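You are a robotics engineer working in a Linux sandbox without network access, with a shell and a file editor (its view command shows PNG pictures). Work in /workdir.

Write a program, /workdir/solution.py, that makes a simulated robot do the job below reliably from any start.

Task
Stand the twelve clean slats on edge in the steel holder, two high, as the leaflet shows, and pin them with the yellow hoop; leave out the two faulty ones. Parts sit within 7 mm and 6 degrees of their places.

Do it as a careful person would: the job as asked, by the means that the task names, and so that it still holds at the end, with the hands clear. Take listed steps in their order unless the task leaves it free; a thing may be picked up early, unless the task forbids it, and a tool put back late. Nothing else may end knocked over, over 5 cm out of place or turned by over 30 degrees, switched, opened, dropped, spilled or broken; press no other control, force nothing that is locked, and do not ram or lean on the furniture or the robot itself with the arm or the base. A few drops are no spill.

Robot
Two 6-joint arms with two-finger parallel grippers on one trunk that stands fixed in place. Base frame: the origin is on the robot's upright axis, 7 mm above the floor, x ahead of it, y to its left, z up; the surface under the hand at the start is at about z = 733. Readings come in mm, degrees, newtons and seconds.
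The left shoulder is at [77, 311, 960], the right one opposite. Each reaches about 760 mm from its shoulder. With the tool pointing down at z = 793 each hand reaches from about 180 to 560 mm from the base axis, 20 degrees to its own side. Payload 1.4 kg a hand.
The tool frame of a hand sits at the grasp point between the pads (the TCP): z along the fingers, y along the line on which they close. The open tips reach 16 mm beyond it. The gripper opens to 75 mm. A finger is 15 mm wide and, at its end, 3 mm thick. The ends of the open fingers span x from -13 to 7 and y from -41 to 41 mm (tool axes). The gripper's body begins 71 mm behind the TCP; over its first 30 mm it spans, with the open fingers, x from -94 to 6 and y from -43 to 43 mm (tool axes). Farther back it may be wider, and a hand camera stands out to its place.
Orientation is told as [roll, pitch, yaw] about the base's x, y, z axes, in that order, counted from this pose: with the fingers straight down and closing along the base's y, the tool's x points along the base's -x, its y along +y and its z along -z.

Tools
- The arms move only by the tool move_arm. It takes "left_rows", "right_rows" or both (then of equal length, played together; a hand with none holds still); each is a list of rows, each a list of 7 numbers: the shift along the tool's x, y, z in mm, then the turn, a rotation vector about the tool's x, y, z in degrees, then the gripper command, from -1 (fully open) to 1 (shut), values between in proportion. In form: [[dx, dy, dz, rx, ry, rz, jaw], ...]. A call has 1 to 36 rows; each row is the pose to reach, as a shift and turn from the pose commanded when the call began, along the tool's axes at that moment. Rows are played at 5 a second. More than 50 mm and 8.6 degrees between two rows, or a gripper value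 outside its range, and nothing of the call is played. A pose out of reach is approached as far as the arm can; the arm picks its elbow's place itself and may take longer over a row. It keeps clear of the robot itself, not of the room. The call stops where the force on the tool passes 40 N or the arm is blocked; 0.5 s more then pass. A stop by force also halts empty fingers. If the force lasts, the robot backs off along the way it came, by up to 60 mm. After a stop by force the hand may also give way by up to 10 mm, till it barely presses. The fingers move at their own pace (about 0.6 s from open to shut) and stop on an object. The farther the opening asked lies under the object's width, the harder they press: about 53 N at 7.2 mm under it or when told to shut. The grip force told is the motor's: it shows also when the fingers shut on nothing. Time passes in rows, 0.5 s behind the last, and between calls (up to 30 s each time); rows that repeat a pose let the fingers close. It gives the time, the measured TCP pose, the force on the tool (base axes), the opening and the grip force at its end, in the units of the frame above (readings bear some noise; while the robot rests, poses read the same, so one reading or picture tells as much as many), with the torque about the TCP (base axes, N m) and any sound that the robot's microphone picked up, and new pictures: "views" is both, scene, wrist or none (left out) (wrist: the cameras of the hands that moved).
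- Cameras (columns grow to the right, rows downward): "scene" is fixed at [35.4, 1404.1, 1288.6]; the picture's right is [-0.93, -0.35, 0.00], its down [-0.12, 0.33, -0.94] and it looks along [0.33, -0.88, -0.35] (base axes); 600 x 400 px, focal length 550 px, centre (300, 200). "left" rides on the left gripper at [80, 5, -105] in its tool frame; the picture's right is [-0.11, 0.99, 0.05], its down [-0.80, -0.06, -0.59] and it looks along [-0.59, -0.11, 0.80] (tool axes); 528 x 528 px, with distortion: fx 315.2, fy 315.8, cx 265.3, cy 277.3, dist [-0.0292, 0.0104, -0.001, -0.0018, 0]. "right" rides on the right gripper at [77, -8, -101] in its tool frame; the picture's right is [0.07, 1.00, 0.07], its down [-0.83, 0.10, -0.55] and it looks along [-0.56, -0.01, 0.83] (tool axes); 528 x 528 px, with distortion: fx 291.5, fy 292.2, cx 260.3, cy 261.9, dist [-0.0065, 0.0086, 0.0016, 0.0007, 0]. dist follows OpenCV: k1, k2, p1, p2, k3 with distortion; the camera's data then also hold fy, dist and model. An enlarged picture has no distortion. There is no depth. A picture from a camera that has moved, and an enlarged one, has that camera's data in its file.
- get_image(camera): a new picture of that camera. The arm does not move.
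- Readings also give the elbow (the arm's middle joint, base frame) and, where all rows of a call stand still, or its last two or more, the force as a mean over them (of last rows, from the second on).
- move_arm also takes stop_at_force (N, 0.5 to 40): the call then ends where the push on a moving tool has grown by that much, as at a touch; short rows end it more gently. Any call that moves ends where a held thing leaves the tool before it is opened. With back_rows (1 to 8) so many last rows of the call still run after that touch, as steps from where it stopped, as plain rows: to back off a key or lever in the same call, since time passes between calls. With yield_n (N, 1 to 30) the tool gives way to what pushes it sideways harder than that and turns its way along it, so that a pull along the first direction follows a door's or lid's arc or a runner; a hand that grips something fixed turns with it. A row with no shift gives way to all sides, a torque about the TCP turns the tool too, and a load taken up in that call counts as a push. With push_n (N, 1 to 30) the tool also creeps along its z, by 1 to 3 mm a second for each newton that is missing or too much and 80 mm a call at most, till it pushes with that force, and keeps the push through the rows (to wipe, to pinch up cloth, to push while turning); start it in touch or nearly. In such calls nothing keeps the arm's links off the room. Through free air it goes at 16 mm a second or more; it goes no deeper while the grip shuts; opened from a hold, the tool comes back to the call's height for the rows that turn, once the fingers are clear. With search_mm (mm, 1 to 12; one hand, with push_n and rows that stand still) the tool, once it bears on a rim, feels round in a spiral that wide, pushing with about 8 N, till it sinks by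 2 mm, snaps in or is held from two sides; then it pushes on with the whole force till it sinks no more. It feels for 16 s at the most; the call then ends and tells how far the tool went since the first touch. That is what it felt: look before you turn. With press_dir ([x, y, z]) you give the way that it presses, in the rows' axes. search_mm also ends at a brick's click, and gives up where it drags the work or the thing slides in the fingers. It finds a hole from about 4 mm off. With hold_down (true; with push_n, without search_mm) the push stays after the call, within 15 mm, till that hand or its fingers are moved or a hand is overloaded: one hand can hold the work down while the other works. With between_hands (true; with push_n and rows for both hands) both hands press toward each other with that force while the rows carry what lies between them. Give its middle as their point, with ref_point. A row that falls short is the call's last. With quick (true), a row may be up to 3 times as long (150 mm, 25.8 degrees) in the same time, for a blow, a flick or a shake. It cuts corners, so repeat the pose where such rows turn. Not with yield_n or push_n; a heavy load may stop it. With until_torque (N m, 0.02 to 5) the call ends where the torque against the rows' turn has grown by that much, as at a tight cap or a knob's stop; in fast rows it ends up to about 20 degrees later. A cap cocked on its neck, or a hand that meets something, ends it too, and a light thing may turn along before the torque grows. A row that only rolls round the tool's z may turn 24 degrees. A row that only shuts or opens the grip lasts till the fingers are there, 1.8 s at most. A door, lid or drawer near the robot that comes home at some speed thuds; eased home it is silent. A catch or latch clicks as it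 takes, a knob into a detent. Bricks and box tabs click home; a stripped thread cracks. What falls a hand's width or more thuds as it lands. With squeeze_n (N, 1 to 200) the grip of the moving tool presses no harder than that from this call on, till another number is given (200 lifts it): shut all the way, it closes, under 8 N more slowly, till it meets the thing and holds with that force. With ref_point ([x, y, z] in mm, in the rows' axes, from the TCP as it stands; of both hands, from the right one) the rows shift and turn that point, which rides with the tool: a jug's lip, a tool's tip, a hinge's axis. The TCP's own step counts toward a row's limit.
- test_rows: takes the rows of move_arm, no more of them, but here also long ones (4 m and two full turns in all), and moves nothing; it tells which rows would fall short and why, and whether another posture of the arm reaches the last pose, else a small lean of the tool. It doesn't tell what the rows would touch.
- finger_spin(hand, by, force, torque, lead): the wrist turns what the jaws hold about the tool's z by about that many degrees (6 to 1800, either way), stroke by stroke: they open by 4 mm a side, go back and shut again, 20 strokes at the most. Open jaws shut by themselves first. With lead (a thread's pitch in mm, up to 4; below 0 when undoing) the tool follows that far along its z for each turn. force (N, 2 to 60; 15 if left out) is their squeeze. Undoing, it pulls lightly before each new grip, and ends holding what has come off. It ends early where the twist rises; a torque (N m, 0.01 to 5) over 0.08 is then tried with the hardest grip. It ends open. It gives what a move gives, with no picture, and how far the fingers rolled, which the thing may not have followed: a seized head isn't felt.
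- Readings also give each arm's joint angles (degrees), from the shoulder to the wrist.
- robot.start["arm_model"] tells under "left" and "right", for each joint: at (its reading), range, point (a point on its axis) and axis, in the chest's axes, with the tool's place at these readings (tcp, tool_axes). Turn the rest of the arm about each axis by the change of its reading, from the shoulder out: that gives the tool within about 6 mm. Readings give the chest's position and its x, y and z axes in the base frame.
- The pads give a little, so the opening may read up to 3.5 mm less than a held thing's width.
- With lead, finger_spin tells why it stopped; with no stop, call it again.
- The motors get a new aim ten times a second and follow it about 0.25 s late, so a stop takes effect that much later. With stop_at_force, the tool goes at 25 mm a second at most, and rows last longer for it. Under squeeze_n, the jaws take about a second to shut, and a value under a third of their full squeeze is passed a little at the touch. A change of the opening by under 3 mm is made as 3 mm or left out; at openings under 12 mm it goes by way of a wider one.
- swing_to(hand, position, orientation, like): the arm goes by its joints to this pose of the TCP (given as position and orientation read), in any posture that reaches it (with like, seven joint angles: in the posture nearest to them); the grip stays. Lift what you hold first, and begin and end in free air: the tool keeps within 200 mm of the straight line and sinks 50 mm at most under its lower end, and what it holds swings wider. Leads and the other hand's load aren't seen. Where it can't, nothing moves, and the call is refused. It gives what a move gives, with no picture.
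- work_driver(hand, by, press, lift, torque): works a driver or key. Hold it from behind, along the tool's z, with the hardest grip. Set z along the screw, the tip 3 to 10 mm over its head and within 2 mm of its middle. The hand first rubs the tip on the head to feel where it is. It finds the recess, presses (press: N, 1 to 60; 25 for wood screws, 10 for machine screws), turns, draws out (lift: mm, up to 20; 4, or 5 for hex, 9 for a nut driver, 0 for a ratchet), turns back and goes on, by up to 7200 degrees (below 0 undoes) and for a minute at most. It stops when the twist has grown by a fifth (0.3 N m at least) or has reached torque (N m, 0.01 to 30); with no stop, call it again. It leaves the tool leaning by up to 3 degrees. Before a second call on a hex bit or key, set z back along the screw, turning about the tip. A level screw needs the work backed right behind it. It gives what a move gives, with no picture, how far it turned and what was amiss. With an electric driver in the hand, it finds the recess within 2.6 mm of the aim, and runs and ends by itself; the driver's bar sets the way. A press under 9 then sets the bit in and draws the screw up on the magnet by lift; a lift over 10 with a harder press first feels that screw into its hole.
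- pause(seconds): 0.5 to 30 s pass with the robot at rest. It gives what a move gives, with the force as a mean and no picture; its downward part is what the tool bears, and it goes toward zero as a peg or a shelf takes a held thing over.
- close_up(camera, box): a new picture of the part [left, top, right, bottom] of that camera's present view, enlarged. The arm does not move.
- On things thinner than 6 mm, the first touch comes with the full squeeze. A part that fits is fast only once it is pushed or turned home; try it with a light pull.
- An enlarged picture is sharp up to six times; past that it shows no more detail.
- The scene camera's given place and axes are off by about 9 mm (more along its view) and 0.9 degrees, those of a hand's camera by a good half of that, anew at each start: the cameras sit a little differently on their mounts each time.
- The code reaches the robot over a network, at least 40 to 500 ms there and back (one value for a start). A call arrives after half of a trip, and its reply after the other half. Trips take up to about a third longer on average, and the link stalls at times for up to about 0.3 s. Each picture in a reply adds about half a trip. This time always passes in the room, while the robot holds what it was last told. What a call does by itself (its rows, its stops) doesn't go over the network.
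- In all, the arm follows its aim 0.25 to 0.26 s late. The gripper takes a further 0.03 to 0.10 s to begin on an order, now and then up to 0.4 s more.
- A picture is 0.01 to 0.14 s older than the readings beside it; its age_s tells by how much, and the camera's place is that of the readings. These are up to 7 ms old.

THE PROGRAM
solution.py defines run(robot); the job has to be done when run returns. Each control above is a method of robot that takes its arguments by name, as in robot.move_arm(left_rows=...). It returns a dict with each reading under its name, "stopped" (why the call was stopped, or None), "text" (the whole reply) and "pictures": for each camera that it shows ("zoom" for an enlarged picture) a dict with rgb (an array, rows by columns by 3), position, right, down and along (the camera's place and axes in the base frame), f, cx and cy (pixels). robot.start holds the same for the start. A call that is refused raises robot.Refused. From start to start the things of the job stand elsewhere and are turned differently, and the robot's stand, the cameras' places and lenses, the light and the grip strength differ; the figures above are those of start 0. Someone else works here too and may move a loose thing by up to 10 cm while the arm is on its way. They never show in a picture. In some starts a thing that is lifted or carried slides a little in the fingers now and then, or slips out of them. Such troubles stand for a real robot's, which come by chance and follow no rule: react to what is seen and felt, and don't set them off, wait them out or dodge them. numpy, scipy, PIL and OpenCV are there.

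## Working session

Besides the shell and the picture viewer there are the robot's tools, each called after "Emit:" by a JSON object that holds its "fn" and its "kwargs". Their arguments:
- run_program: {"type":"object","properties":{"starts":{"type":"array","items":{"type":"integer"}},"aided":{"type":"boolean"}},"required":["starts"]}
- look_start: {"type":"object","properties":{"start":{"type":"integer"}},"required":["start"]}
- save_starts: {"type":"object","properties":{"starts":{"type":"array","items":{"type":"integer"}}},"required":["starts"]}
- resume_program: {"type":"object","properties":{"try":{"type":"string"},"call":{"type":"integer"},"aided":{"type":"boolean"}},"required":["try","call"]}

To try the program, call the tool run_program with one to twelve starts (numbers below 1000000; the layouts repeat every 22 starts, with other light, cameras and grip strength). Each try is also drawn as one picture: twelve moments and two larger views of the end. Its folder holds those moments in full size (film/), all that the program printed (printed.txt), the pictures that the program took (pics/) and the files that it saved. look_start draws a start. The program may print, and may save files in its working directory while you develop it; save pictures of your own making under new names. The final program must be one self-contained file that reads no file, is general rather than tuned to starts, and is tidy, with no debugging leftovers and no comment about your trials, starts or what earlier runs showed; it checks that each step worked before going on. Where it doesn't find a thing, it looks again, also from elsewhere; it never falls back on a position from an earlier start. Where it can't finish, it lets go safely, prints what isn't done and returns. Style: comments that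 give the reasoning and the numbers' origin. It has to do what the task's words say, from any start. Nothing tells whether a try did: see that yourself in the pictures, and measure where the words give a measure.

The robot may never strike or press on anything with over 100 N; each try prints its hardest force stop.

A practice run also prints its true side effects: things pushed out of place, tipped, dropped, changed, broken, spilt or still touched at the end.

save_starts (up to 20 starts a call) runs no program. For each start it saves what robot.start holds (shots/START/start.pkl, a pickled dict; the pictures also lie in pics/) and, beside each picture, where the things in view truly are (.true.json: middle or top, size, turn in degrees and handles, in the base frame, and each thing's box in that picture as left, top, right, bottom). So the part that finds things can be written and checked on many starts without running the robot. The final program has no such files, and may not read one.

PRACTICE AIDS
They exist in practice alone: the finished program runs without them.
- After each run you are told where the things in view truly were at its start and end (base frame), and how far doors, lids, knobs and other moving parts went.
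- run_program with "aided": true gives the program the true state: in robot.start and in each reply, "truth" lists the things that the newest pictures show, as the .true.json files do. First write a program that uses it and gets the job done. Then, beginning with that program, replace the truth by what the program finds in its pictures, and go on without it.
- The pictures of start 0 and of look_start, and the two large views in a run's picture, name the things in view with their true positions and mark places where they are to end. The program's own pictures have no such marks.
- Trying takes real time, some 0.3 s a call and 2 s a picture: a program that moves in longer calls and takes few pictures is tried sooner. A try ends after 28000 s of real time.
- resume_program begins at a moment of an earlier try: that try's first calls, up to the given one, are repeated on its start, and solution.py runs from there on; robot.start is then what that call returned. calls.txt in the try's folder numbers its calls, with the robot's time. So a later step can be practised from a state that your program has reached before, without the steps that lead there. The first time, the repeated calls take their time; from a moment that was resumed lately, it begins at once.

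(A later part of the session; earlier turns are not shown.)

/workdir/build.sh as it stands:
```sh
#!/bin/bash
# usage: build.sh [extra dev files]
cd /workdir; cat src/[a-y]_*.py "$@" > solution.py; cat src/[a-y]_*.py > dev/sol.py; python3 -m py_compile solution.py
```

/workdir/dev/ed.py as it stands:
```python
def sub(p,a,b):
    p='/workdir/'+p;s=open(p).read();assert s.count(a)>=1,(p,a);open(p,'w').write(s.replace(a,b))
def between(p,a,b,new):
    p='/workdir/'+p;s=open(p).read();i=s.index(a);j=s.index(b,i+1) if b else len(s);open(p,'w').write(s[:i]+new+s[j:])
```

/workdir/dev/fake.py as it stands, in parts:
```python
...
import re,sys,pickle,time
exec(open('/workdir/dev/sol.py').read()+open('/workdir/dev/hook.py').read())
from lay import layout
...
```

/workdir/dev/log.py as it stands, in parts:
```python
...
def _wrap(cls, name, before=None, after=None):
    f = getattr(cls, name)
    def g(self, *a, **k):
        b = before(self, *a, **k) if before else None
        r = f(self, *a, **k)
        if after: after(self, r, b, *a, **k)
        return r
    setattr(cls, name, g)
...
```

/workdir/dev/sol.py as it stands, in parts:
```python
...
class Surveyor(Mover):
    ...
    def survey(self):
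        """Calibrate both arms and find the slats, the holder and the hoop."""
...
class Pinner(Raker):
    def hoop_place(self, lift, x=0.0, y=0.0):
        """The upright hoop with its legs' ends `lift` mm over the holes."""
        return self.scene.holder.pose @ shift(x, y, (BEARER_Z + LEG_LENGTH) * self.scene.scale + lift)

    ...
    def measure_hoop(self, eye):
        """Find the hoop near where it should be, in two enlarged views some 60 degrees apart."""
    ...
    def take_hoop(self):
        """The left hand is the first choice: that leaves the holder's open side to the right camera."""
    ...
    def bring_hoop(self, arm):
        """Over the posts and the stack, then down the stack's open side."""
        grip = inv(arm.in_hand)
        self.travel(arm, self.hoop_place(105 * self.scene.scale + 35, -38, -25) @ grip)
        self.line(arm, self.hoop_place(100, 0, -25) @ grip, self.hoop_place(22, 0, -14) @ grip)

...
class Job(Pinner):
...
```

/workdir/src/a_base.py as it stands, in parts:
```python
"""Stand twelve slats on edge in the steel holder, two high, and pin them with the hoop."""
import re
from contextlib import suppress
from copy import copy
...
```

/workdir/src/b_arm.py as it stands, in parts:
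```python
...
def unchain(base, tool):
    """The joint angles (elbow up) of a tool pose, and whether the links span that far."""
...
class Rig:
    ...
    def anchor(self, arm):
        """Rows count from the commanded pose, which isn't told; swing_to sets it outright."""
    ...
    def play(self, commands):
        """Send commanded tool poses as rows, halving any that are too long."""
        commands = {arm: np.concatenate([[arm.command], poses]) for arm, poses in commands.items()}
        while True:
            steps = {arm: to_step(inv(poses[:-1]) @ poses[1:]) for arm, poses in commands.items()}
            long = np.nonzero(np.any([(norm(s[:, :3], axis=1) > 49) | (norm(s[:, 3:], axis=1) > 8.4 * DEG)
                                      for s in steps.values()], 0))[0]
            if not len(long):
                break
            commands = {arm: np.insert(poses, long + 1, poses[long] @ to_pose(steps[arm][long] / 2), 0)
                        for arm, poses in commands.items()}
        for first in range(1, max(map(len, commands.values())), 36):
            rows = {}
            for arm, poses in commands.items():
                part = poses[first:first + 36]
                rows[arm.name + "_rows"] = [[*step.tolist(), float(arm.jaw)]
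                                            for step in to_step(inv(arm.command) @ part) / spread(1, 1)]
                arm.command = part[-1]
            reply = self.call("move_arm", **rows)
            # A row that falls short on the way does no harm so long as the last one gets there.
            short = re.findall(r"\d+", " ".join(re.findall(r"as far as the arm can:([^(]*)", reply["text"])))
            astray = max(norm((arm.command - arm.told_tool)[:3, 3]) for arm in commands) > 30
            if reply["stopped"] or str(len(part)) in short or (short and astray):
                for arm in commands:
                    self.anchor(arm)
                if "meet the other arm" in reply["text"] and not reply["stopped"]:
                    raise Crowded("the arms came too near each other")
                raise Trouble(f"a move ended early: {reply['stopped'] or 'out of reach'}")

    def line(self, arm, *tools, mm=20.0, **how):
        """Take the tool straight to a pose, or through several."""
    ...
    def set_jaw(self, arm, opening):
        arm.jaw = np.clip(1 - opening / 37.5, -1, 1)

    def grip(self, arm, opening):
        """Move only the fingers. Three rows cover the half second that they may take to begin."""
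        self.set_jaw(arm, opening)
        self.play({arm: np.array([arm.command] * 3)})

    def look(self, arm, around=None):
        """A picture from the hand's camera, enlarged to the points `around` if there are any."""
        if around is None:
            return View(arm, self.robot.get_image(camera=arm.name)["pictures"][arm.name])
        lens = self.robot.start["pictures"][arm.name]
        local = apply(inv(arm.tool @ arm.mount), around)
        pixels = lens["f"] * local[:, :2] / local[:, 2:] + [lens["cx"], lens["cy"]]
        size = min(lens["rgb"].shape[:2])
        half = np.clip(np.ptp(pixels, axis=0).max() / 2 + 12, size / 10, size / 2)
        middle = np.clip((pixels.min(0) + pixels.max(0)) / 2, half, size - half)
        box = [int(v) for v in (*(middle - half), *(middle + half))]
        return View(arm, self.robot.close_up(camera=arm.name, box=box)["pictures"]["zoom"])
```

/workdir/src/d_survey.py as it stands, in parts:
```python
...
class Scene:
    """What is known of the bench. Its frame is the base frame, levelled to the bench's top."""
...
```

Emit:
{"fn": "run_program", "kwargs": {"starts": [36,41,42,46,37,43,60,61,62,63,64,65]}}

```text
start 36: the program ran to its end; ended at 275 s after 174 calls; force stops 0; side effects: row hoop is still touched; picture: runs/020_start36/film.png
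truly, at the start (base frame, mm): clean slat middle [466.0, 117.0, 748.0], turned -12.0 degrees; clean slat middle [470.0, 202.0, 748.0], turned -11.0 degrees; clean slat middle [490.0, 350.0, 748.0], turned -10.0 degrees; clean slat middle [569.0, 426.0, 748.0], turned -10.0 degrees; clean slat middle [518.0, 571.0, 748.0], turned -5.0 degrees; clean slat middle [376.0, -212.0, 748.0], turned -16.0 degrees; clean slat middle [373.0, -292.0, 748.0], turned -14.0 degrees; clean slat middle [334.0, -376.0, 748.0], turned -13.0 degrees; clean slat middle [277.0, -547.0, 748.0], turned 4.0 degrees; clean slat middle [323.0, -684.0, 748.0], turned -13.0 degrees; clean slat middle [694.0, 147.0, 748.0], turned -109.0 degrees; clean slat middle [569.0, -428.0, 748.0], turned -85.0 degrees; yellow keeper hoop middle [449.0, 49.0, 823.0], turned -103.0 degrees; knot-ridden slat middle [351.0, -454.0, 748.0], turned -13.0 degrees; blue-grey slat middle [494.0, 269.0, 748.0], turned -12.0 degrees
truly, at the end (base frame, mm): clean slat middle [466.0, 117.0, 748.0], turned -12.0 degrees; clean slat middle [470.0, 202.0, 748.0], turned -11.0 degrees; clean slat middle [490.0, 350.0, 748.0], turned -10.0 degrees; clean slat middle [569.0, 426.0, 748.0], turned -10.0 degrees; clean slat middle [518.0, 571.0, 748.0], turned -5.0 degrees; clean slat middle [376.0, -212.0, 748.0], turned -16.0 degrees; clean slat middle [373.0, -292.0, 748.0], turned -14.0 degrees; clean slat middle [334.0, -376.0, 748.0], turned -13.0 degrees; clean slat middle [277.0, -547.0, 748.0], turned 4.0 degrees; clean slat middle [323.0, -684.0, 748.0], turned -13.0 degrees; clean slat middle [694.0, 147.0, 748.0], turned -109.0 degrees; clean slat middle [569.0, -428.0, 748.0], turned -85.0 degrees;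 yellow keeper hoop middle [408.0, -138.0, 824.0], turned -102.0 degrees; knot-ridden slat middle [351.0, -454.0, 748.0], turned -13.0 degrees; slat row leaflet middle [797.0, -135.0, 868.0], turned -100.0 degrees; blue-grey slat middle [494.0, 269.0, 748.0], turned -12.0 degrees
EXC Trouble("the hoop in the hand can't be made out") insert_hoop>measure_held_hoop
real 276 cpu 27

start 41: the program ran to its end; ended at 248 s after 154 calls; force stops 0; side effects: none; picture: runs/020_start41/film.png
truly, at the start (base frame, mm): clean slat middle [436.0, 248.0, 757.0], turned -7.0 degrees; clean slat middle [462.0, 319.0, 757.0], turned -5.0 degrees; clean slat middle [419.0, 473.0, 757.0], turned 3.0 degrees; clean slat middle [415.0, 540.0, 757.0], turned 1.0 degrees; clean slat middle [581.0, 682.0, 757.0], turned 5.0 degrees; clean slat middle [462.0, -85.0, 757.0], turned 8.0 degrees; clean slat middle [472.0, -169.0, 757.0], turned 8.0 degrees; clean slat middle [447.0, -261.0, 757.0], turned 1.0 degrees; clean slat middle [519.0, -405.0, 757.0], turned 8.0 degrees; clean slat middle [534.0, -520.0, 757.0], turned 7.0 degrees; clean slat middle [653.0, 392.0, 757.0], turned -81.0 degrees; clean slat middle [756.0, -305.0, 757.0], turned -103.0 degrees; yellow keeper hoop middle [438.0, 180.0, 832.0], turned -89.0 degrees; knot-ridden slat middle [458.0, -332.0, 757.0], turned 0.0 degrees; blue-grey slat middle [431.0, 405.0, 757.0], turned 2.0 degrees
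truly, at the end (base frame, mm): clean slat middle [436.0, 248.0, 757.0], turned -7.0 degrees; clean slat middle [462.0, 319.0, 757.0], turned -5.0 degrees; clean slat middle [419.0, 473.0, 757.0], turned 3.0 degrees; clean slat middle [415.0, 540.0, 757.0], turned 1.0 degrees; clean slat middle [581.0, 682.0, 757.0], turned 5.0 degrees; clean slat middle [462.0, -85.0, 757.0], turned 8.0 degrees; clean slat middle [472.0, -169.0, 757.0], turned 8.0 degrees; clean slat middle [447.0, -261.0, 757.0], turned 1.0 degrees; clean slat middle [519.0, -405.0, 757.0], turned 8.0 degrees; clean slat middle [534.0, -520.0, 757.0], turned 7.0 degrees; clean slat middle [653.0, 392.0, 757.0], turned -81.0 degrees; clean slat middle [756.0, -305.0, 757.0], turned -103.0 degrees; yellow keeper hoop middle [442.0, -12.0, 833.0], turned -89.0 degrees; knot-ridden slat middle [458.0, -332.0, 757.0], turned 0.0 degrees; slat row leaflet middle [835.0, 102.0, 885.0], turned -86.0 degrees; blue-grey slat middle [431.0, 405.0, 757.0], turned 2.0 degrees
True
real 256 cpu 27

start 42: the program ran to its end; ended at 236 s after 144 calls; force stops 0; side effects: none; picture: runs/020_start42/film.png
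truly, at the start (base frame, mm): clean slat middle [478.0, 331.0, 754.0], turned -4.0 degrees; clean slat middle [441.0, 424.0, 754.0], turned 4.0 degrees; clean slat middle [344.0, 580.0, 754.0], turned 5.0 degrees; clean slat middle [400.0, 673.0, 754.0], turned -4.0 degrees; clean slat middle [410.0, 787.0, 754.0], turned 164.0 degrees; clean slat middle [441.0, 31.0, 754.0], turned -1.0 degrees; clean slat middle [528.0, -49.0, 754.0], turned 2.0 degrees; clean slat middle [423.0, -135.0, 754.0], turned -7.0 degrees; clean slat middle [432.0, -342.0, 754.0], turned -7.0 degrees; clean slat middle [417.0, -425.0, 754.0], turned 0.0 degrees; clean slat middle [678.0, 596.0, 754.0], turned -55.0 degrees; clean slat middle [771.0, -272.0, 754.0], turned 85.0 degrees; yellow keeper hoop middle [414.0, 278.0, 827.0], turned -87.0 degrees; knot-ridden slat middle [459.0, -225.0, 754.0], turned -3.0 degrees; blue-grey slat middle [396.0, 507.0, 754.0], turned 4.0 degrees
truly, at the end (base frame, mm): clean slat middle [478.0, 331.0, 754.0], turned -4.0 degrees; clean slat middle [441.0, 424.0, 754.0], turned 4.0 degrees; clean slat middle [344.0, 580.0, 754.0], turned 5.0 degrees; clean slat middle [400.0, 673.0, 754.0], turned -4.0 degrees; clean slat middle [410.0, 787.0, 754.0], turned 164.0 degrees; clean slat middle [441.0, 31.0, 754.0], turned -1.0 degrees; clean slat middle [528.0, -49.0, 754.0], turned 2.0 degrees; clean slat middle [423.0, -135.0, 754.0], turned -7.0 degrees; clean slat middle [432.0, -342.0, 754.0], turned -7.0 degrees; clean slat middle [417.0, -425.0, 754.0], turned 0.0 degrees; clean slat middle [678.0, 596.0, 754.0], turned -55.0 degrees; clean slat middle [771.0, -272.0, 754.0], turned 85.0 degrees; yellow keeper hoop middle [427.0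, 92.0, 828.0], turned -87.0 degrees; knot-ridden slat middle [459.0, -225.0, 754.0], turned -3.0 degrees; slat row leaflet middle [782.0, 162.0, 878.0], turned -88.0 degrees
True
real 221 cpu 26

start 46: the program ran to its end; ended at 245 s after 156 calls; force stops 0; side effects: none; picture: runs/020_start46/film.png
truly, at the start (base frame, mm): clean slat middle [386.0, 219.0, 740.0], turned 14.0 degrees; clean slat middle [351.0, 314.0, 740.0], turned 14.0 degrees; clean slat middle [315.0, 472.0, 740.0], turned 5.0 degrees; clean slat middle [430.0, 569.0, 740.0], turned 8.0 degrees; clean slat middle [249.0, 665.0, 740.0], turned 2.0 degrees; clean slat middle [468.0, -98.0, 740.0], turned 10.0 degrees; clean slat middle [470.0, -175.0, 740.0], turned 6.0 degrees; clean slat middle [490.0, -263.0, 740.0], turned 15.0 degrees; clean slat middle [504.0, -419.0, 740.0], turned 7.0 degrees; clean slat middle [745.0, -455.0, 740.0], turned -156.0 degrees; clean slat middle [615.0, 193.0, 740.0], turned 95.0 degrees; clean slat middle [711.0, -160.0, 740.0], turned -81.0 degrees; yellow keeper hoop middle [383.0, 163.0, 819.0], turned -77.0 degrees; blue-grey slat middle [330.0, 381.0, 740.0], turned 14.0 degrees; knot-ridden slat middle [509.0, -334.0, 740.0], turned 12.0 degrees
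truly, at the end (base frame, mm): clean slat middle [386.0, 219.0, 740.0], turned 14.0 degrees; clean slat middle [351.0, 314.0, 740.0], turned 14.0 degrees; clean slat middle [315.0, 472.0, 740.0], turned 5.0 degrees; clean slat middle [430.0, 569.0, 740.0], turned 8.0 degrees; clean slat middle [249.0, 665.0, 740.0], turned 2.0 degrees; clean slat middle [468.0, -98.0, 740.0], turned 10.0 degrees; clean slat middle [470.0, -175.0, 740.0], turned 6.0 degrees; clean slat middle [490.0, -263.0, 740.0], turned 15.0 degrees; clean slat middle [504.0, -419.0, 740.0], turned 7.0 degrees; clean slat middle [745.0, -455.0, 740.0], turned -156.0 degrees; clean slat middle [615.0, 193.0, 740.0], turned 95.0 degrees; clean slat middle [711.0, -160.0, 740.0], turned -81.0 degrees; yellow keeper hoop middle [426.0, -31.0, 820.0], turned -77.0 degrees; knot-ridden slat middle [509.0, -334.0, 740.0], turned 12.0 degrees; slat row leaflet middle [797.0, 142.0, 869.0], turned -77.0 degrees
True
real 257 cpu 26

start 37: the program ran to its end; ended at 234 s after 155 calls; force stops 0; side effects: none; picture: runs/020_start37/film.png
truly, at the start (base frame, mm): clean slat middle [462.0, 223.0, 748.0], turned 7.0 degrees; clean slat middle [487.0, 297.0, 748.0], turned 7.0 degrees; clean slat middle [469.0, 449.0, 748.0], turned 0.0 degrees; clean slat middle [462.0, 533.0, 748.0], turned -4.0 degrees; clean slat middle [567.0, 629.0, 748.0], turned -7.0 degrees; clean slat middle [466.0, -135.0, 748.0], turned 6.0 degrees; clean slat middle [505.0, -202.0, 748.0], turned 5.0 degrees; clean slat middle [500.0, -290.0, 748.0], turned 3.0 degrees; clean slat middle [511.0, -439.0, 748.0], turned 5.0 degrees; clean slat middle [512.0, -543.0, 748.0], turned 4.0 degrees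; clean slat middle [709.0, 235.0, 748.0], turned -99.0 degrees; clean slat middle [722.0, -208.0, 748.0], turned -83.0 degrees; yellow keeper hoop middle [477.0, 148.0, 831.0], turned -86.0 degrees; blue-grey slat middle [459.0, 372.0, 748.0], turned 4.0 degrees; knot-ridden slat middle [522.0, -362.0, 748.0], turned 3.0 degrees
truly, at the end (base frame, mm): clean slat middle [462.0, 223.0, 748.0], turned 7.0 degrees; clean slat middle [487.0, 297.0, 748.0], turned 7.0 degrees; clean slat middle [469.0, 449.0, 748.0], turned 0.0 degrees; clean slat middle [462.0, 533.0, 748.0], turned -4.0 degrees; clean slat middle [567.0, 629.0, 748.0], turned -7.0 degrees; clean slat middle [466.0, -135.0, 748.0], turned 6.0 degrees; clean slat middle [505.0, -204.0, 748.0], turned 5.0 degrees; clean slat middle [500.0, -290.0, 748.0], turned 3.0 degrees; clean slat middle [511.0, -439.0, 748.0], turned 5.0 degrees; clean slat middle [512.0, -543.0, 748.0], turned 4.0 degrees; clean slat middle [709.0, 235.0, 748.0], turned -99.0 degrees; clean slat middle [722.0, -208.0, 748.0], turned -83.0 degrees; yellow keeper hoop middle [487.0, -142.0, 772.0], turned 96.0 degrees; knot-ridden slat middle [522.0, -362.0, 748.0], turned 3.0 degrees; slat row leaflet middle [885.0, 40.0, 879.0], turned -87.0 degrees
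EXC Trouble('a move ended early: stopped in row 1 (left hand): the held thing left the tool; the commanded pose is now the measured one') insert_hoop>measure_held_hoop>measure_hoop>view_from>travel>follow>play
real 254 cpu 26

start 43: the program ran to its end; ended at 261 s after 173 calls; force stops 0; side effects: none; picture: runs/020_start43/film.png
truly, at the start (base frame, mm): clean slat middle [439.0, 171.0, 753.0], turned -7.0 degrees; clean slat middle [432.0, 247.0, 753.0], turned -2.0 degrees; clean slat middle [424.0, 406.0, 753.0], turned 5.0 degrees; clean slat middle [450.0, 521.0, 753.0], turned -7.0 degrees; clean slat middle [476.0, 627.0, 753.0], turned 10.0 degrees; clean slat middle [453.0, -170.0, 753.0], turned -13.0 degrees; clean slat middle [417.0, -259.0, 753.0], turned -1.0 degrees; clean slat middle [414.0, -330.0, 753.0], turned 0.0 degrees; clean slat middle [431.0, -510.0, 753.0], turned -17.0 degrees; clean slat middle [400.0, -604.0, 753.0], turned 166.0 degrees; clean slat middle [657.0, 221.0, 753.0], turned -91.0 degrees; clean slat middle [639.0, -357.0, 753.0], turned -95.0 degrees; yellow keeper hoop middle [436.0, 105.0, 831.0], turned -92.0 degrees; blue-grey slat middle [444.0, 329.0, 753.0], turned 1.0 degrees; knot-ridden slat middle [433.0, -407.0, 753.0], turned -3.0 degrees
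truly, at the end (base frame, mm): clean slat middle [439.0, 171.0, 753.0], turned -7.0 degrees; clean slat middle [432.0, 247.0, 753.0], turned -2.0 degrees; clean slat middle [424.0, 406.0, 753.0], turned 5.0 degrees; clean slat middle [450.0, 521.0, 753.0], turned -7.0 degrees; clean slat middle [476.0, 627.0, 753.0], turned 10.0 degrees; clean slat middle [453.0, -170.0, 753.0], turned -13.0 degrees; clean slat middle [417.0, -259.0, 753.0], turned -1.0 degrees; clean slat middle [414.0, -330.0, 753.0], turned 0.0 degrees; clean slat middle [431.0, -510.0, 753.0], turned -17.0 degrees; clean slat middle [400.0, -604.0, 753.0], turned 166.0 degrees; clean slat middle [657.0, 221.0, 753.0], turned -91.0 degrees; clean slat middle [639.0, -357.0, 753.0], turned -95.0 degrees; yellow keeper hoop middle [430.0, -93.0, 832.0], turned -92.0 degrees; knot-ridden slat middle [433.0, -407.0, 753.0], turned -3.0 degrees; slat row leaflet middle [825.0, 47.0, 873.0], turned -93.0 degrees
False
real 265 cpu 27

start 60: the program ran to its end; ended at 285 s after 175 calls; force stops 0; side effects: none; picture: runs/020_start60/film.png
truly, at the start (base frame, mm): clean slat middle [421.0, 231.0, 753.0], turned 11.0 degrees; clean slat middle [438.0, 309.0, 753.0], turned 8.0 degrees; clean slat middle [439.0, 457.0, 753.0], turned 4.0 degrees; clean slat middle [386.0, 523.0, 753.0], turned 0.0 degrees; clean slat middle [356.0, 627.0, 753.0], turned -7.0 degrees; clean slat middle [516.0, -101.0, 753.0], turned 9.0 degrees; clean slat middle [508.0, -211.0, 753.0], turned 9.0 degrees; clean slat middle [531.0, -279.0, 753.0], turned 11.0 degrees; clean slat middle [554.0, -454.0, 753.0], turned 2.0 degrees; clean slat middle [626.0, -550.0, 753.0], turned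 15.0 degrees; clean slat middle [686.0, 389.0, 753.0], turned -92.0 degrees; clean slat middle [736.0, -67.0, 753.0], turned -77.0 degrees; yellow keeper hoop middle [464.0, 156.0, 830.0], turned -82.0 degrees; blue-grey slat middle [428.0, 377.0, 753.0], turned 9.0 degrees; knot-ridden slat middle [554.0, -353.0, 753.0], turned 6.0 degrees
truly, at the end (base frame, mm): clean slat middle [421.0, 231.0, 753.0], turned 11.0 degrees; clean slat middle [438.0, 309.0, 753.0], turned 8.0 degrees; clean slat middle [439.0, 457.0, 753.0], turned 4.0 degrees; clean slat middle [386.0, 523.0, 753.0], turned 0.0 degrees; clean slat middle [356.0, 627.0, 753.0], turned -7.0 degrees; clean slat middle [516.0, -101.0, 753.0], turned 9.0 degrees; clean slat middle [508.0, -211.0, 753.0], turned 9.0 degrees; clean slat middle [531.0, -279.0, 753.0], turned 11.0 degrees; clean slat middle [554.0, -454.0, 753.0], turned 2.0 degrees; clean slat middle [626.0, -550.0, 753.0], turned 15.0 degrees; clean slat middle [686.0, 389.0, 753.0], turned -92.0 degrees; clean slat middle [736.0, -67.0, 753.0], turned -77.0 degrees; yellow keeper hoop middle [492.0, -35.0, 831.0], turned -82.0 degrees; knot-ridden slat middle [554.0, -353.0, 753.0], turned 6.0 degrees; blue-grey slat middle [428.0, 377.0, 753.0], turned 9.0 degrees; slat row leaflet middle [873.0, 161.0, 877.0], turned -83.0 degrees
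True
real 290 cpu 29

start 61: the program ran to its end; ended at 296 s after 161 calls; force stops 0; side effects: none; picture: runs/020_start61/film.png
truly, at the start (base frame, mm): clean slat middle [481.0, 201.0, 757.0], turned -11.0 degrees; clean slat middle [474.0, 274.0, 757.0], turned -7.0 degrees; clean slat middle [520.0, 424.0, 757.0], turned -4.0 degrees; clean slat middle [571.0, 501.0, 757.0], turned -4.0 degrees; clean slat middle [519.0, 628.0, 757.0], turned 7.0 degrees; clean slat middle [410.0, -165.0, 757.0], turned -16.0 degrees; clean slat middle [393.0, -249.0, 757.0], turned -10.0 degrees; clean slat middle [352.0, -309.0, 757.0], turned -8.0 degrees; clean slat middle [342.0, -465.0, 757.0], turned -5.0 degrees; clean slat middle [455.0, -613.0, 757.0], turned 147.0 degrees; clean slat middle [704.0, 222.0, 757.0], turned -105.0 degrees; clean slat middle [630.0, -223.0, 757.0], turned -92.0 degrees; yellow keeper hoop middle [452.0, 115.0, 833.0], turned -99.0 degrees; knot-ridden slat middle [387.0, -388.0, 757.0], turned -8.0 degrees; blue-grey slat middle [483.0, 338.0, 757.0], turned -8.0 degrees
truly, at the end (base frame, mm): clean slat middle [481.0, 201.0, 757.0], turned -11.0 degrees; clean slat middle [474.0, 274.0, 757.0], turned -7.0 degrees; clean slat middle [520.0, 424.0, 757.0], turned -4.0 degrees; clean slat middle [571.0, 501.0, 757.0], turned -4.0 degrees; clean slat middle [519.0, 628.0, 757.0], turned 7.0 degrees; clean slat middle [410.0, -165.0, 757.0], turned -16.0 degrees; clean slat middle [393.0, -249.0, 757.0], turned -10.0 degrees; clean slat middle [352.0, -309.0, 757.0], turned -8.0 degrees; clean slat middle [342.0, -465.0, 757.0], turned -5.0 degrees; clean slat middle [455.0, -613.0, 757.0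], turned 147.0 degrees; clean slat middle [704.0, 222.0, 757.0], turned -105.0 degrees; clean slat middle [630.0, -223.0, 757.0], turned -92.0 degrees; yellow keeper hoop middle [423.0, -79.0, 834.0], turned -99.0 degrees; knot-ridden slat middle [387.0, -388.0, 757.0], turned -8.0 degrees; slat row leaflet middle [823.0, -41.0, 879.0], turned -101.0 degrees; staples tin middle [771.0, -488.0, 771.0], turned -100.0 degrees
True
real 274 cpu 27

start 62: the program ran to its end; ended at 427 s after 233 calls; force stops 0; side effects: none; picture: runs/020_start62/film.png
truly, at the start (base frame, mm): clean slat middle [526.0, 198.0, 754.0], turned -6.0 degrees; clean slat middle [551.0, 267.0, 754.0], turned -4.0 degrees; clean slat middle [533.0, 436.0, 754.0], turned -13.0 degrees; clean slat middle [555.0, 511.0, 754.0], turned -10.0 degrees; clean slat middle [585.0, 622.0, 754.0], turned -5.0 degrees; clean slat middle [464.0, -162.0, 754.0], turned 179.0 degrees; clean slat middle [493.0, -240.0, 754.0], turned 3.0 degrees; clean slat middle [466.0, -313.0, 754.0], turned -1.0 degrees; clean slat middle [440.0, -456.0, 754.0], turned -1.0 degrees; clean slat middle [426.0, -578.0, 754.0], turned 5.0 degrees; clean slat middle [758.0, 329.0, 754.0], turned -83.0 degrees; clean slat middle [715.0, -315.0, 754.0], turned -103.0 degrees; yellow keeper hoop middle [507.0, 126.0, 831.0], turned -94.0 degrees; knot-ridden slat middle [486.0, -385.0, 754.0], turned -5.0 degrees; blue-grey slat middle [518.0, 351.0, 754.0], turned -3.0 degrees
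truly, at the end (base frame, mm): clean slat middle [526.0, 198.0, 754.0], turned -6.0 degrees; clean slat middle [551.0, 267.0, 754.0], turned -4.0 degrees; clean slat middle [533.0, 436.0, 754.0], turned -13.0 degrees; clean slat middle [555.0, 511.0, 754.0], turned -10.0 degrees; clean slat middle [585.0, 622.0, 754.0], turned -5.0 degrees; clean slat middle [464.0, -162.0, 754.0], turned 179.0 degrees; clean slat middle [493.0, -240.0, 754.0], turned 3.0 degrees; clean slat middle [466.0, -313.0, 754.0], turned -1.0 degrees; clean slat middle [440.0, -456.0, 754.0], turned -1.0 degrees; clean slat middle [426.0, -578.0, 754.0], turned 5.0 degrees; clean slat middle [758.0, 329.0, 754.0], turned -83.0 degrees; clean slat middle [715.0, -315.0, 754.0], turned -103.0 degrees; yellow keeper hoop middle [494.0, -64.0, 832.0], turned -94.0 degrees; knot-ridden slat middle [486.0, -385.0, 754.0], turned -5.0 degrees; slat row leaflet middle [900.0, -26.0, 878.0], turned -93.0 degrees; blue-grey slat middle [518.0, 351.0, 754.0], turned -3.0 degrees
True
real 385 cpu 32

start 63: the program ran to its end; ended at 331 s after 195 calls; force stops 0; side effects: none; picture: runs/020_start63/film.png
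truly, at the start (base frame, mm): clean slat middle [436.0, 248.0, 757.0], turned -7.0 degrees; clean slat middle [462.0, 319.0, 757.0], turned -5.0 degrees; clean slat middle [419.0, 473.0, 757.0], turned 3.0 degrees; clean slat middle [415.0, 540.0, 757.0], turned 1.0 degrees; clean slat middle [581.0, 682.0, 757.0], turned 5.0 degrees; clean slat middle [462.0, -85.0, 757.0], turned 8.0 degrees; clean slat middle [472.0, -169.0, 757.0], turned 8.0 degrees; clean slat middle [447.0, -261.0, 757.0], turned 1.0 degrees; clean slat middle [519.0, -405.0, 757.0], turned 8.0 degrees; clean slat middle [534.0, -520.0, 757.0], turned 7.0 degrees; clean slat middle [653.0, 392.0, 757.0], turned -81.0 degrees; clean slat middle [756.0, -304.0, 757.0], turned -103.0 degrees; yellow keeper hoop middle [438.0, 180.0, 832.0], turned -89.0 degrees; knot-ridden slat middle [458.0, -332.0, 757.0], turned 0.0 degrees; blue-grey slat middle [431.0, 405.0, 757.0], turned 2.0 degrees
truly, at the end (base frame, mm): clean slat middle [436.0, 248.0, 757.0], turned -7.0 degrees; clean slat middle [462.0, 319.0, 757.0], turned -5.0 degrees; clean slat middle [419.0, 473.0, 757.0], turned 3.0 degrees; clean slat middle [415.0, 540.0, 757.0], turned 1.0 degrees; clean slat middle [581.0, 682.0, 757.0], turned 5.0 degrees; clean slat middle [462.0, -85.0, 757.0], turned 8.0 degrees; clean slat middle [472.0, -169.0, 757.0], turned 8.0 degrees; clean slat middle [447.0, -261.0, 757.0], turned 1.0 degrees; clean slat middle [519.0, -405.0, 757.0], turned 8.0 degrees; clean slat middle [534.0, -520.0, 757.0], turned 7.0 degrees; clean slat middle [653.0, 392.0, 757.0], turned -81.0 degrees; clean slat middle [756.0, -304.0, 757.0], turned -103.0 degrees; yellow keeper hoop middle [442.0, -8.0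, 833.0], turned -89.0 degrees; knot-ridden slat middle [458.0, -332.0, 757.0], turned 0.0 degrees; slat row leaflet middle [835.0, 102.0, 885.0], turned -86.0 degrees; blue-grey slat middle [431.0, 405.0, 757.0], turned 2.0 degrees
True
real 317 cpu 29

start 64: the program ran to its end; ended at 244 s after 144 calls; force stops 0; side effects: none; picture: runs/020_start64/film.png
truly, at the start (base frame, mm): clean slat middle [478.0, 331.0, 754.0], turned -4.0 degrees; clean slat middle [441.0, 424.0, 754.0], turned 4.0 degrees; clean slat middle [344.0, 580.0, 754.0], turned 5.0 degrees; clean slat middle [400.0, 673.0, 754.0], turned -4.0 degrees; clean slat middle [410.0, 787.0, 754.0], turned 164.0 degrees; clean slat middle [441.0, 31.0, 754.0], turned -1.0 degrees; clean slat middle [528.0, -49.0, 754.0], turned 2.0 degrees; clean slat middle [423.0, -135.0, 754.0], turned -7.0 degrees; clean slat middle [432.0, -342.0, 754.0], turned -7.0 degrees; clean slat middle [417.0, -425.0, 754.0], turned 0.0 degrees; clean slat middle [678.0, 596.0, 754.0], turned -55.0 degrees; clean slat middle [771.0, -272.0, 754.0], turned 85.0 degrees; yellow keeper hoop middle [414.0, 278.0, 827.0], turned -87.0 degrees; knot-ridden slat middle [459.0, -225.0, 754.0], turned -3.0 degrees; blue-grey slat middle [396.0, 507.0, 754.0], turned 4.0 degrees
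truly, at the end (base frame, mm): clean slat middle [478.0, 331.0, 754.0], turned -4.0 degrees; clean slat middle [441.0, 424.0, 754.0], turned 4.0 degrees; clean slat middle [344.0, 580.0, 754.0], turned 5.0 degrees; clean slat middle [400.0, 673.0, 754.0], turned -4.0 degrees; clean slat middle [410.0, 787.0, 754.0], turned 164.0 degrees; clean slat middle [441.0, 31.0, 754.0], turned -1.0 degrees; clean slat middle [528.0, -49.0, 754.0], turned 2.0 degrees; clean slat middle [423.0, -135.0, 754.0], turned -7.0 degrees; clean slat middle [432.0, -342.0, 754.0], turned -7.0 degrees; clean slat middle [417.0, -425.0, 754.0], turned 0.0 degrees; clean slat middle [678.0, 596.0, 754.0], turned -55.0 degrees; clean slat middle [771.0, -272.0, 754.0], turned 85.0 degrees; yellow keeper hoop middle [427.0, 92.0, 828.0], turned -87.0 degrees; knot-ridden slat middle [459.0, -225.0, 754.0], turned -3.0 degrees; slat row leaflet middle [782.0, 162.0, 878.0], turned -88.0 degrees
True
real 250 cpu 27

start 65: the program ran to its end; ended at 329 s after 184 calls; force stops 0; side effects: none; picture: runs/020_start65/film.png
truly, at the start (base frame, mm): clean slat middle [439.0, 171.0, 753.0], turned -7.0 degrees; clean slat middle [432.0, 247.0, 753.0], turned -2.0 degrees; clean slat middle [424.0, 406.0, 753.0], turned 5.0 degrees; clean slat middle [450.0, 521.0, 753.0], turned -7.0 degrees; clean slat middle [476.0, 627.0, 753.0], turned 10.0 degrees; clean slat middle [453.0, -170.0, 753.0], turned -13.0 degrees; clean slat middle [417.0, -259.0, 753.0], turned -1.0 degrees; clean slat middle [414.0, -330.0, 753.0], turned 0.0 degrees; clean slat middle [431.0, -510.0, 753.0], turned -17.0 degrees; clean slat middle [400.0, -604.0, 753.0], turned 166.0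 degrees; clean slat middle [657.0, 221.0, 753.0], turned -91.0 degrees; clean slat middle [639.0, -357.0, 753.0], turned -95.0 degrees; yellow keeper hoop middle [436.0, 105.0, 831.0], turned -92.0 degrees; blue-grey slat middle [444.0, 329.0, 753.0], turned 1.0 degrees; knot-ridden slat middle [433.0, -407.0, 753.0], turned -3.0 degrees
truly, at the end (base frame, mm): clean slat middle [439.0, 171.0, 753.0], turned -7.0 degrees; clean slat middle [432.0, 247.0, 753.0], turned -2.0 degrees; clean slat middle [424.0, 406.0, 753.0], turned 5.0 degrees; clean slat middle [450.0, 521.0, 753.0], turned -7.0 degrees; clean slat middle [476.0, 627.0, 753.0], turned 10.0 degrees; clean slat middle [453.0, -170.0, 753.0], turned -13.0 degrees; clean slat middle [417.0, -259.0, 753.0], turned -1.0 degrees; clean slat middle [414.0, -330.0, 753.0], turned 0.0 degrees; clean slat middle [431.0, -510.0, 753.0], turned -17.0 degrees; clean slat middle [400.0, -604.0, 753.0], turned 166.0 degrees; clean slat middle [657.0, 221.0, 753.0], turned -91.0 degrees; clean slat middle [639.0, -357.0, 753.0], turned -95.0 degrees; yellow keeper hoop middle [430.0, -86.0, 832.0], turned -92.0 degrees; knot-ridden slat middle [433.0, -407.0, 753.0], turned -3.0 degrees; slat row leaflet middle [825.0, 47.0, 873.0], turned -93.0 degrees; blue-grey slat middle [444.0, 329.0, 753.0], turned 1.0 degrees
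True
real 320 cpu 29
```

```bash
cd /workdir && for s in 37 36; do echo == $s; grep -v '^  File\|^    \|want\|^Trace\|^$' runs/020_start$s/log.txt | tail -n +3 | cut -c1-150; done; for s in 41 42 46 43 60 61 62 63 64 65; do echo $s $(grep lower runs/020_start$s/log.txt | awk '{print $6}') $(grep ' hoop [lr]' runs/020_start$s/log.txt | tail -1 | sed 's/.*ends//'); done; tail -3 runs/020_start41/log.txt | cut -c1-600; grep '   >' runs/020_start41/log.txt
```

```text
== 37
  71   136   hoop left True [-0.1  0.   0.2 -0.3 -0.1  0.2] [(83, 88), (73, 73)] ends [ -1.3 197.3 -26.7] tilt [-0.3 -0.1  0.5]
  88   163   hoop right True [ 2.7 -5.3 -5.2 -0.2 -3.6  3.5] [(111, 114), (99, 101)] ends [10.6 -2.9  5.4] tilt [ 0.6 -3.   3.7]
  98   173   hoop right True [ 0.4 -0.1  0.1  0.   0.1 -0. ] [(97, 97), (111, 114)] ends [-5.3 -0.1 11.9] tilt [ 0.6  0.9 -0.1]
 110   187   lower 0 0 True [ -1.2   0.8 -25.9]
 114   190   hoop right True [ 3.8  2.7  1.6 -0.4 -0.1 -1.3] [(91, 96), (91, 96)] ends [  2.8   2.5 -24.3] tilt [-0.4  0.2 -1.1]
 125   202   hoop right True [-2.8 -2.5 -2.2 -1.7 -1.7  1.6] [(107, 114), (95, 97)] ends [-6.1 -6.3  5.9] tilt [-0.9 -0.3  1.5]
 135   211   hoop right True [-0.4 -0.8 -0.2  0.1 -0.   0.4] [(98, 98), (110, 114)] ends [-5.4 -1.6  9.5] tilt [0.6 0.8 0.3]
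 147   225   lower 0 0 True [ -2.3  -0.3 -25.5]
 151   229   hoop right True [ 0.3  1.5 -0.1  0.6 -0.5  0.1] [(74, 95), (94, 96)] ends [ -0.6   2.9 -25.7] tilt [ 0.6  0.1 -0. ]
STOP 154 stopped in row 1 (left hand): the held thing left the tool; the commanded pose is now the measured one
   > 154 stopped in row 1 (left hand): the held thing left the tool; the commanded pose is now the measured one
<run_path>.Trouble: a move ended early: stopped in row 1 (left hand): the held thing left the tool; the commanded pose is now the measured one
EXC Trouble('a move ended early: stopped in row 1 (left hand): the held thing left the tool; the commanded pose is now the measured one') insert_hoop>
real 254 cpu 26
== 36
  71   144   hoop left True [0.1 0.3 1.9 0.  0.1 0.2] [(83, 88), (79, 84)] ends [ -1.  193.6 -23.9] tilt [-0.   0.1  0.1]
  87   173   hoop right True [-1.3 -4.5 -1.9 -5.5 -3.7  1.7] [(104, 114), (112, 114)] ends [  6.4 -19.5   9.5] tilt [-5.  -3.2  1.7]
  93   179   hoop right True [ 0.7  2.6  0.4  0.1 -0.3 -0.9] [(105, 114), (107, 114)] ends [ 2.7  1.4 16.8] tilt [ 0.2 -0.3 -0.5]
 104   192   lower 0 0 False [-1.2 -0.6 -2.1]
 111   198   hoop right True [ 0.2 -0.2  0.  -0.2  0.4  0.5] [(101, 114), (106, 114)] ends [-1.2 -2.6 16.6] tilt [0.  0.3 0.4]
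 123   213   lower 0 0 True [ -0.6   0.4 -23.4]
 127   218   hoop right True [ 0.4  0.6  0.6 -0.1  0.3  0.2] [(88, 96), (42, 95)] ends [ -1.    0.7 -22.8] tilt [-0.1  0.1 -0. ]
 138   230   hoop right True [-0.3 -2.7 -0.2 -1.1 -0.3  0.1] [(92, 113), (108, 114)] ends [-3.9 -5.5 10. ] tilt [-0.5  0.4  0. ]
 147   243   lower 0 0 True [ -0.   -1.9 -22.8]
 151   246   hoop right True [-0.2  2.1  0.6 -0.1  0.1  0.3] [(86, 96), (83, 96)] ends [ -0.4  -0.1 -22.2] tilt [-0.3  0.1 -0.1]
 158   254   hoop right True [ 0.  -0.8 -1.3  0.1 -0.4 -0.8] [(94, 114), (82, 105)] ends [-2.7 -1.1 10.9] tilt [ 0.5  0.2 -0.5]
 170   269   lower 0 0 True [ -0.6  -0.6 -23.5]
 174   274   hoop right False [ 0. -0.  0. -0. -0. -0.] [(81, 98), (41, 90)] ends [ -0.6  -0.6 -23.5] tilt [ 0.  -0.2 -0.6]
<run_path>.Trouble: the hoop in the hand can't be made out
EXC Trouble("the hoop in the hand can't be made out") insert_hoop>measure_held_hoop
real 276 cpu 27
41 True True True [ -0.1 -0.2 -23.7] tilt [-0. 0. -0.7]
42 True True True [ 1.4 -1. -22.7] tilt [-2.7 -0. -0.1]
46 True True True [ 1.3 0.1 -24.7] tilt [ 2.6 0. -0.1]
43 True True True [ 0.7 8.6 -24.7] tilt [ 3.4 -0.1 -2.6]
60 True False True True [ 0.1 -0.2 -23.5] tilt [ 0.1 -0.1 -0.6]
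61 True True True [ 0.9 1.7 -23.8] tilt [2.6 0.1 0.3]
62 False False False False True True True [ 0.1 0. -24.6] tilt [-2.1 0. 0.6]
63 False True False True False True [ -0.9 -1. -23.5] tilt [-2.9 -0. -1.1]
64 True True True [ -0.4 -2.7 -23.2] tilt [-2.9 0.1 0.2]
65 True True True [ 0.6 3.8 -24.3] tilt [-2.1 -0.3 -1.1]
chest position: [0.1, -0.0, 960.2]
chest axes: [[1.0, 0.0, 0.0], [0.0, 1.0, 0.0], [0.0, 0.0, 1.0]]
real 256 cpu 27
   > 154 right hand out of reach, approached as far as the arm can: row 4 (row 4: joint 4 at its end (1 is at the shoulder); short by 10.0 mm and 0.0 degrees)
```

```bash
cd /workdir && tail -3 runs/020_start41/calls.txt | cut -c1-200; tail -12 runs/020_start41/log.txt | grep right_pos;  grep -h '   >' runs/020_start*/log.txt | cut -c60-; grep -v '^  File\|^    [a-z]\|^Trace\|^$' runs/020_start62/log.txt | tail -n +3 | cut -c1-150 | head -75
```

```text
152 242.4 s close_up
153 246.9 s move_arm
154 248.3 s move_arm
the tool; the commanded pose is now the measured one
arm can: row 4 (row 4: joint 4 at its end (1 is at the shoulder); short by 10.0 mm and 0.0 degrees)
arm can: row 4 (row 4: joint 4 at its end (1 is at the shoulder); short by 10.0 mm and 0.0 degrees)
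arm can: row 5 (row 5: joint 4 at its end (1 is at the shoulder); short by 42.0 mm and 0.0 degrees)
arm can: row 4 (row 4: joint 4 at its end (1 is at the shoulder); short by 10.0 mm and 0.0 degrees)
arm can: row 4 (row 4: joint 4 at its end (1 is at the shoulder); short by 11.0 mm and 0.0 degrees)
arm can: row 4 (row 4: joint 4 at its end (1 is at the shoulder); short by 9.0 mm and 0.0 degrees)
arm can: row 4 (row 4: joint 4 at its end (1 is at the shoulder); short by 11.0 mm and 0.0 degrees)
arm can: row 4 (row 4: joint 4 at its end (1 is at the shoulder); short by 11.0 mm and 0.0 degrees)
arm can: row 4 (row 4: joint 4 at its end (1 is at the shoulder); short by 11.0 mm and 0.0 degrees)
arm can: row 4 (row 4: joint 4 at its end (1 is at the shoulder); short by 5.0 mm and 0.0 degrees)
  71   169   hoop left True [ 0.5 -0.2  0.7  0.3  0.1 -0.2] [(78, 88), (81, 83)] ends [ -3.7 193.7 -24.6] tilt [0.2 0.1 0.9]
  78   189       want [ 0. -3. 14.] is [-8.   3.2  4.6]
  79   190       want [ 0. -3. 14.] is [-4.9  2.1  5.7]
  80   191       want [ 0. -3. 14.] is [-5.5  0.9  5.7]
  81   193       want [ 0. -3. 14.] is [-2.9 -3.7 10.9]
  82   194       want [ 0. -3. 14.] is [-3.3 -2.2  9.7]
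  83   195       want [ 0. -3. 14.] is [-2.5 -2.4 10.5]
  87   202   hoop right True [-1.6 -0.3 -2.5 -2.6 -2.7  1.2] [(109, 114), (114, 114)] ends [ 3.3 -9.6  8.2] tilt [-2.3 -2.1  1.3]
  89   206       want [ 0. -3. 14.] is [-1.9 -2.5 11.7]
  93   211   hoop right True [ 0.5 -0.6  0.6  0.1 -0.   0.2] [(109, 114), (113, 114)] ends [-1.3 -2.8 12.3] tilt [0.4 0.3 0.4]
  94   214       want [ 0. -0.  7.] is [-5.   3.2  2.7]
  95   215       want [ 0. -0.  7.] is [-5.1  3.2  2.4]
  96   216       want [ 0. -0.  7.] is [-5.2  3.3  2.3]
  97   217       want [ 0. -0.  7.] is [-3.2  2.   3.4]
  98   218       want [ 0. -0.  3.] is [-2.9  1.5  1.3]
  99   219       want [ 0. -0.  3.] is [-2.4  2.2  1.3]
 100   221       want [ 0. -0.  3.] is [-2.6  2.5  1.2]
 101   222       want [ 0. -0.  3.] is [-2.4  2.3  1.4]
 102   223       want [ 0. -0. -2.] is [-1.2  1.6  0. ]
 103   225       want [ 0. -0. -6.] is [-0.6  0.5 -1.1]
 104   227       want [  0.  -0. -11.] is [ 0.1 -0.8 -2.5]
 104   227   lower 0 0 False [ 0.1 -0.8 -2.5]
 105   229       want [ 0.1 -0.8 14. ] is [-3.6  1.2  7.7]
 111   237   hoop right True [ 0.2  1.  -0.5  0.3  0.3  0.1] [(108, 114), (114, 114)] ends [-2.9 -0.8 13.5] tilt [0.5 0.6 0. ]
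 112   239       want [ 0. -0.  7.] is [-8.3  2.2  2.5]
 113   240       want [ 0. -0.  7.] is [-5.5  5.2  2.7]
 114   242       want [ 0. -0.  7.] is [-5.9  2.6  3.9]
 115   243       want [ 0. -0.  7.] is [-3.9  3.7  4.3]
 116   244       want [-0.  0.  3.] is [-0.5  0.3  6.6]
 117   245       want [-0.  0.  3.] is [-1.9  1.1  3.9]
 118   246       want [-0.  0.  3.] is [-3.   1.9  0.6]
 119   247       want [-0.  0.  3.] is [-3.1  2.   0.3]
 120   249       want [-0. -0. -2.] is [-1.7  1.5  0.6]
 121   251       want [ 0. -0. -6.] is [-1.5  0.6 -2.2]
 122   253       want [  0.  -0. -11.] is [-1.7 -0.2 -2.5]
 122   253   lower 0 0 False [-1.7 -0.2 -2.5]
 123   255       want [-1.7 -0.2 14. ] is [-7.6  3.   6.4]
 128   262   hoop right True [-0.1 -0.7  0.4  0.2 -0.3  0.1] [(109, 114), (114, 114)] ends [-1.5 -0.8 13.3] tilt [0.5 0.2 0.3]
 129   264       want [-2. -0.  7.] is [-7.9  0.2  2.4]
 130   265       want [-2. -0.  7.] is [-4.7  2.6  3.8]
 131   266       want [-2. -0.  7.] is [-4.   2.6  4.6]
 132   268       want [-2. -0.  7.] is [-3.2  1.9  5.5]
 133   269       want [-2. -0.  3.] is [-2.8  0.5  4.3]
 134   271       want [-2. -0. -2.] is [-4.4  0.8  1.9]
 135   273       want [-2. -0. -6.] is [-2.7  0.5 -0.2]
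 136   275       want [ -2.  -0. -11.] is [-1.5 -0.7 -3. ]
 136   275   lower -2 0 False [-1.5 -0.7 -3. ]
 137   277       want [-1.5 -0.7 14. ] is [-6.6  3.2  6.9]
 142   284   hoop right True [ 0.3  0.3 -0.2  0.2 -0.2 -0.1] [(109, 114), (114, 114)] ends [-3.2  1.5 13.7] tilt [0.6 0.4 0.2]
 143   286       want [-0.  2.  7.] is [-0.9  0.1 11.1]
 144   288       want [-0.  2.  7.] is [-5.   4.   4.3]
 145   289       want [-0.  2.  7.] is [-4.3  4.5  4.1]
 146   290       want [-0.  2.  7.] is [-3.1  6.   4. ]
 147   291       want [-0.  2.  3.] is [-2.9  4.5  2.1]
 148   292       want [-0.  2.  3.] is [-3.   4.1  2.2]
 149   293       want [-0.  2.  3.] is [-3.3  3.4  2.2]
 150   295       want [-0.  2.  3.] is [-2.5  2.9  2.5]
 151   296       want [-0.  2. -2.] is [-2.9  1.8  0.3]
 152   298       want [ 0.  2. -6.] is [-0.5 -0.1 -0.7]
 153   301       want [ -0.   2. -11.] is [ 1.4 -1.6 -2.6]
 153   301   lower 0 2 False [ 1.4 -1.6 -2.6]
 154   302       want [ 1.4 -1.6 14. ] is [-5.2  1.9  5. ]
 159   310   hoop right True [-0.1  0.2 -0.6  0.9  0.6 -0.3] [(109, 114), (114, 114)] ends [-2.8  1.9 15.6] tilt [ 1.2  0.8 -0.4]
 160   313       want [2. 0. 7.] is [-5.9  1.5  1.9]
 161   314       want [2. 0. 7.] is [-2.9  4.6  1.9]
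 162   315       want [2. 0. 7.] is [-0.8  3.2  4.5]
 163   316       want [2. 0. 7.] is [-0.9  2.7  4.9]
 164   318       want [2. 0. 3.] is [-2.3  0.5  2.5]
 165   319       want [2. 0. 3.] is [-3.1  1.   0.7]
 166   320       want [2. 0. 3.] is [-2.6  2.3  0.3]
 167   321       want [2. 0. 3.] is [-2.5  1.8  0.6]
 168   322       want [ 2.  0. -2.] is [-0.4  0.7 -0.2]
 169   324       want [ 2.  0. -6.] is [-0.9  0.2 -3.9]
 170   326       want [  2.   0. -11.] is [-0.5  0.3 -8.6]
 171   328       want [ -0.    0.  -30.5] is [ -0.2   0.1 -25.3]
```

```bash
cd /workdir && cat > /tmp/e.py <<'EOF'
import sys;sys.path.insert(0,'/workdir/dev')
from ed import *
between('src/b_arm.py','            # A row that falls short on','                if "meet the other','''            if reply["stopped"] or "approached as far as" in reply["text"]:
                for arm in self.arms if reply["stopped"] else commands:
                    arm.anchored = False
''')
sub('src/a_base.py','import re\n','')
between('src/b_arm.py','    def grip(self','    def look','''    def grip(self, arm, opening):
        """Move only the fingers. Three rows cover the half second that they may take to begin."""
        self.set_jaw(arm, opening)
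        if arm.anchored:
            with suppress(Trouble):         # an arm that bears on something may be denied its own pose
                return self.play({arm: np.array([arm.command] * 3)})
        self.anchor(arm)
        self.play({arm: np.array([arm.command] * 3)})

''')
EOF
python3 /tmp/e.py
cat > dev/t_fric.py <<'EOF'
def run(robot):
    D = []
    def bef(m, paths, *a, **k): return {arm: (arm.motors, arm.q) for arm in paths}
    def aft(m, r, b, paths, mm=36, force=None, touching=False):
        for arm in paths:
            D.append(dict(arm=arm.name, n=m.robot.n, m0=b[arm][0], m1=arm.motors, want=paths[arm][-1] - b[arm][1], aim=unchain(arm.told_base, arm.command)[0], h=arm.heading.copy(), free=force is None and not touching, held=bool(arm.held), mm=mm))
    _wrap(Rig, 'follow', bef, aft)
    m = Job(robot, Scene()); m.survey()
    try:
        m.measure_hoop(m.left); arm = m.take_hoop(); m.bring_hoop(arm); g = inv(arm.in_hand)
        for i in range(3):
            for lift in (44, 44, 44, 37, 37, 37, 33, 33, 31, 29, 27, 25): m.line(arm, m.hoop_place(lift) @ g)
    finally: _pk.dump(D, open('D.pkl', 'wb'))
EOF
./build.sh dev/hook.py dev/t_fric.py dev/log.py
```

```text
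(no output)
```

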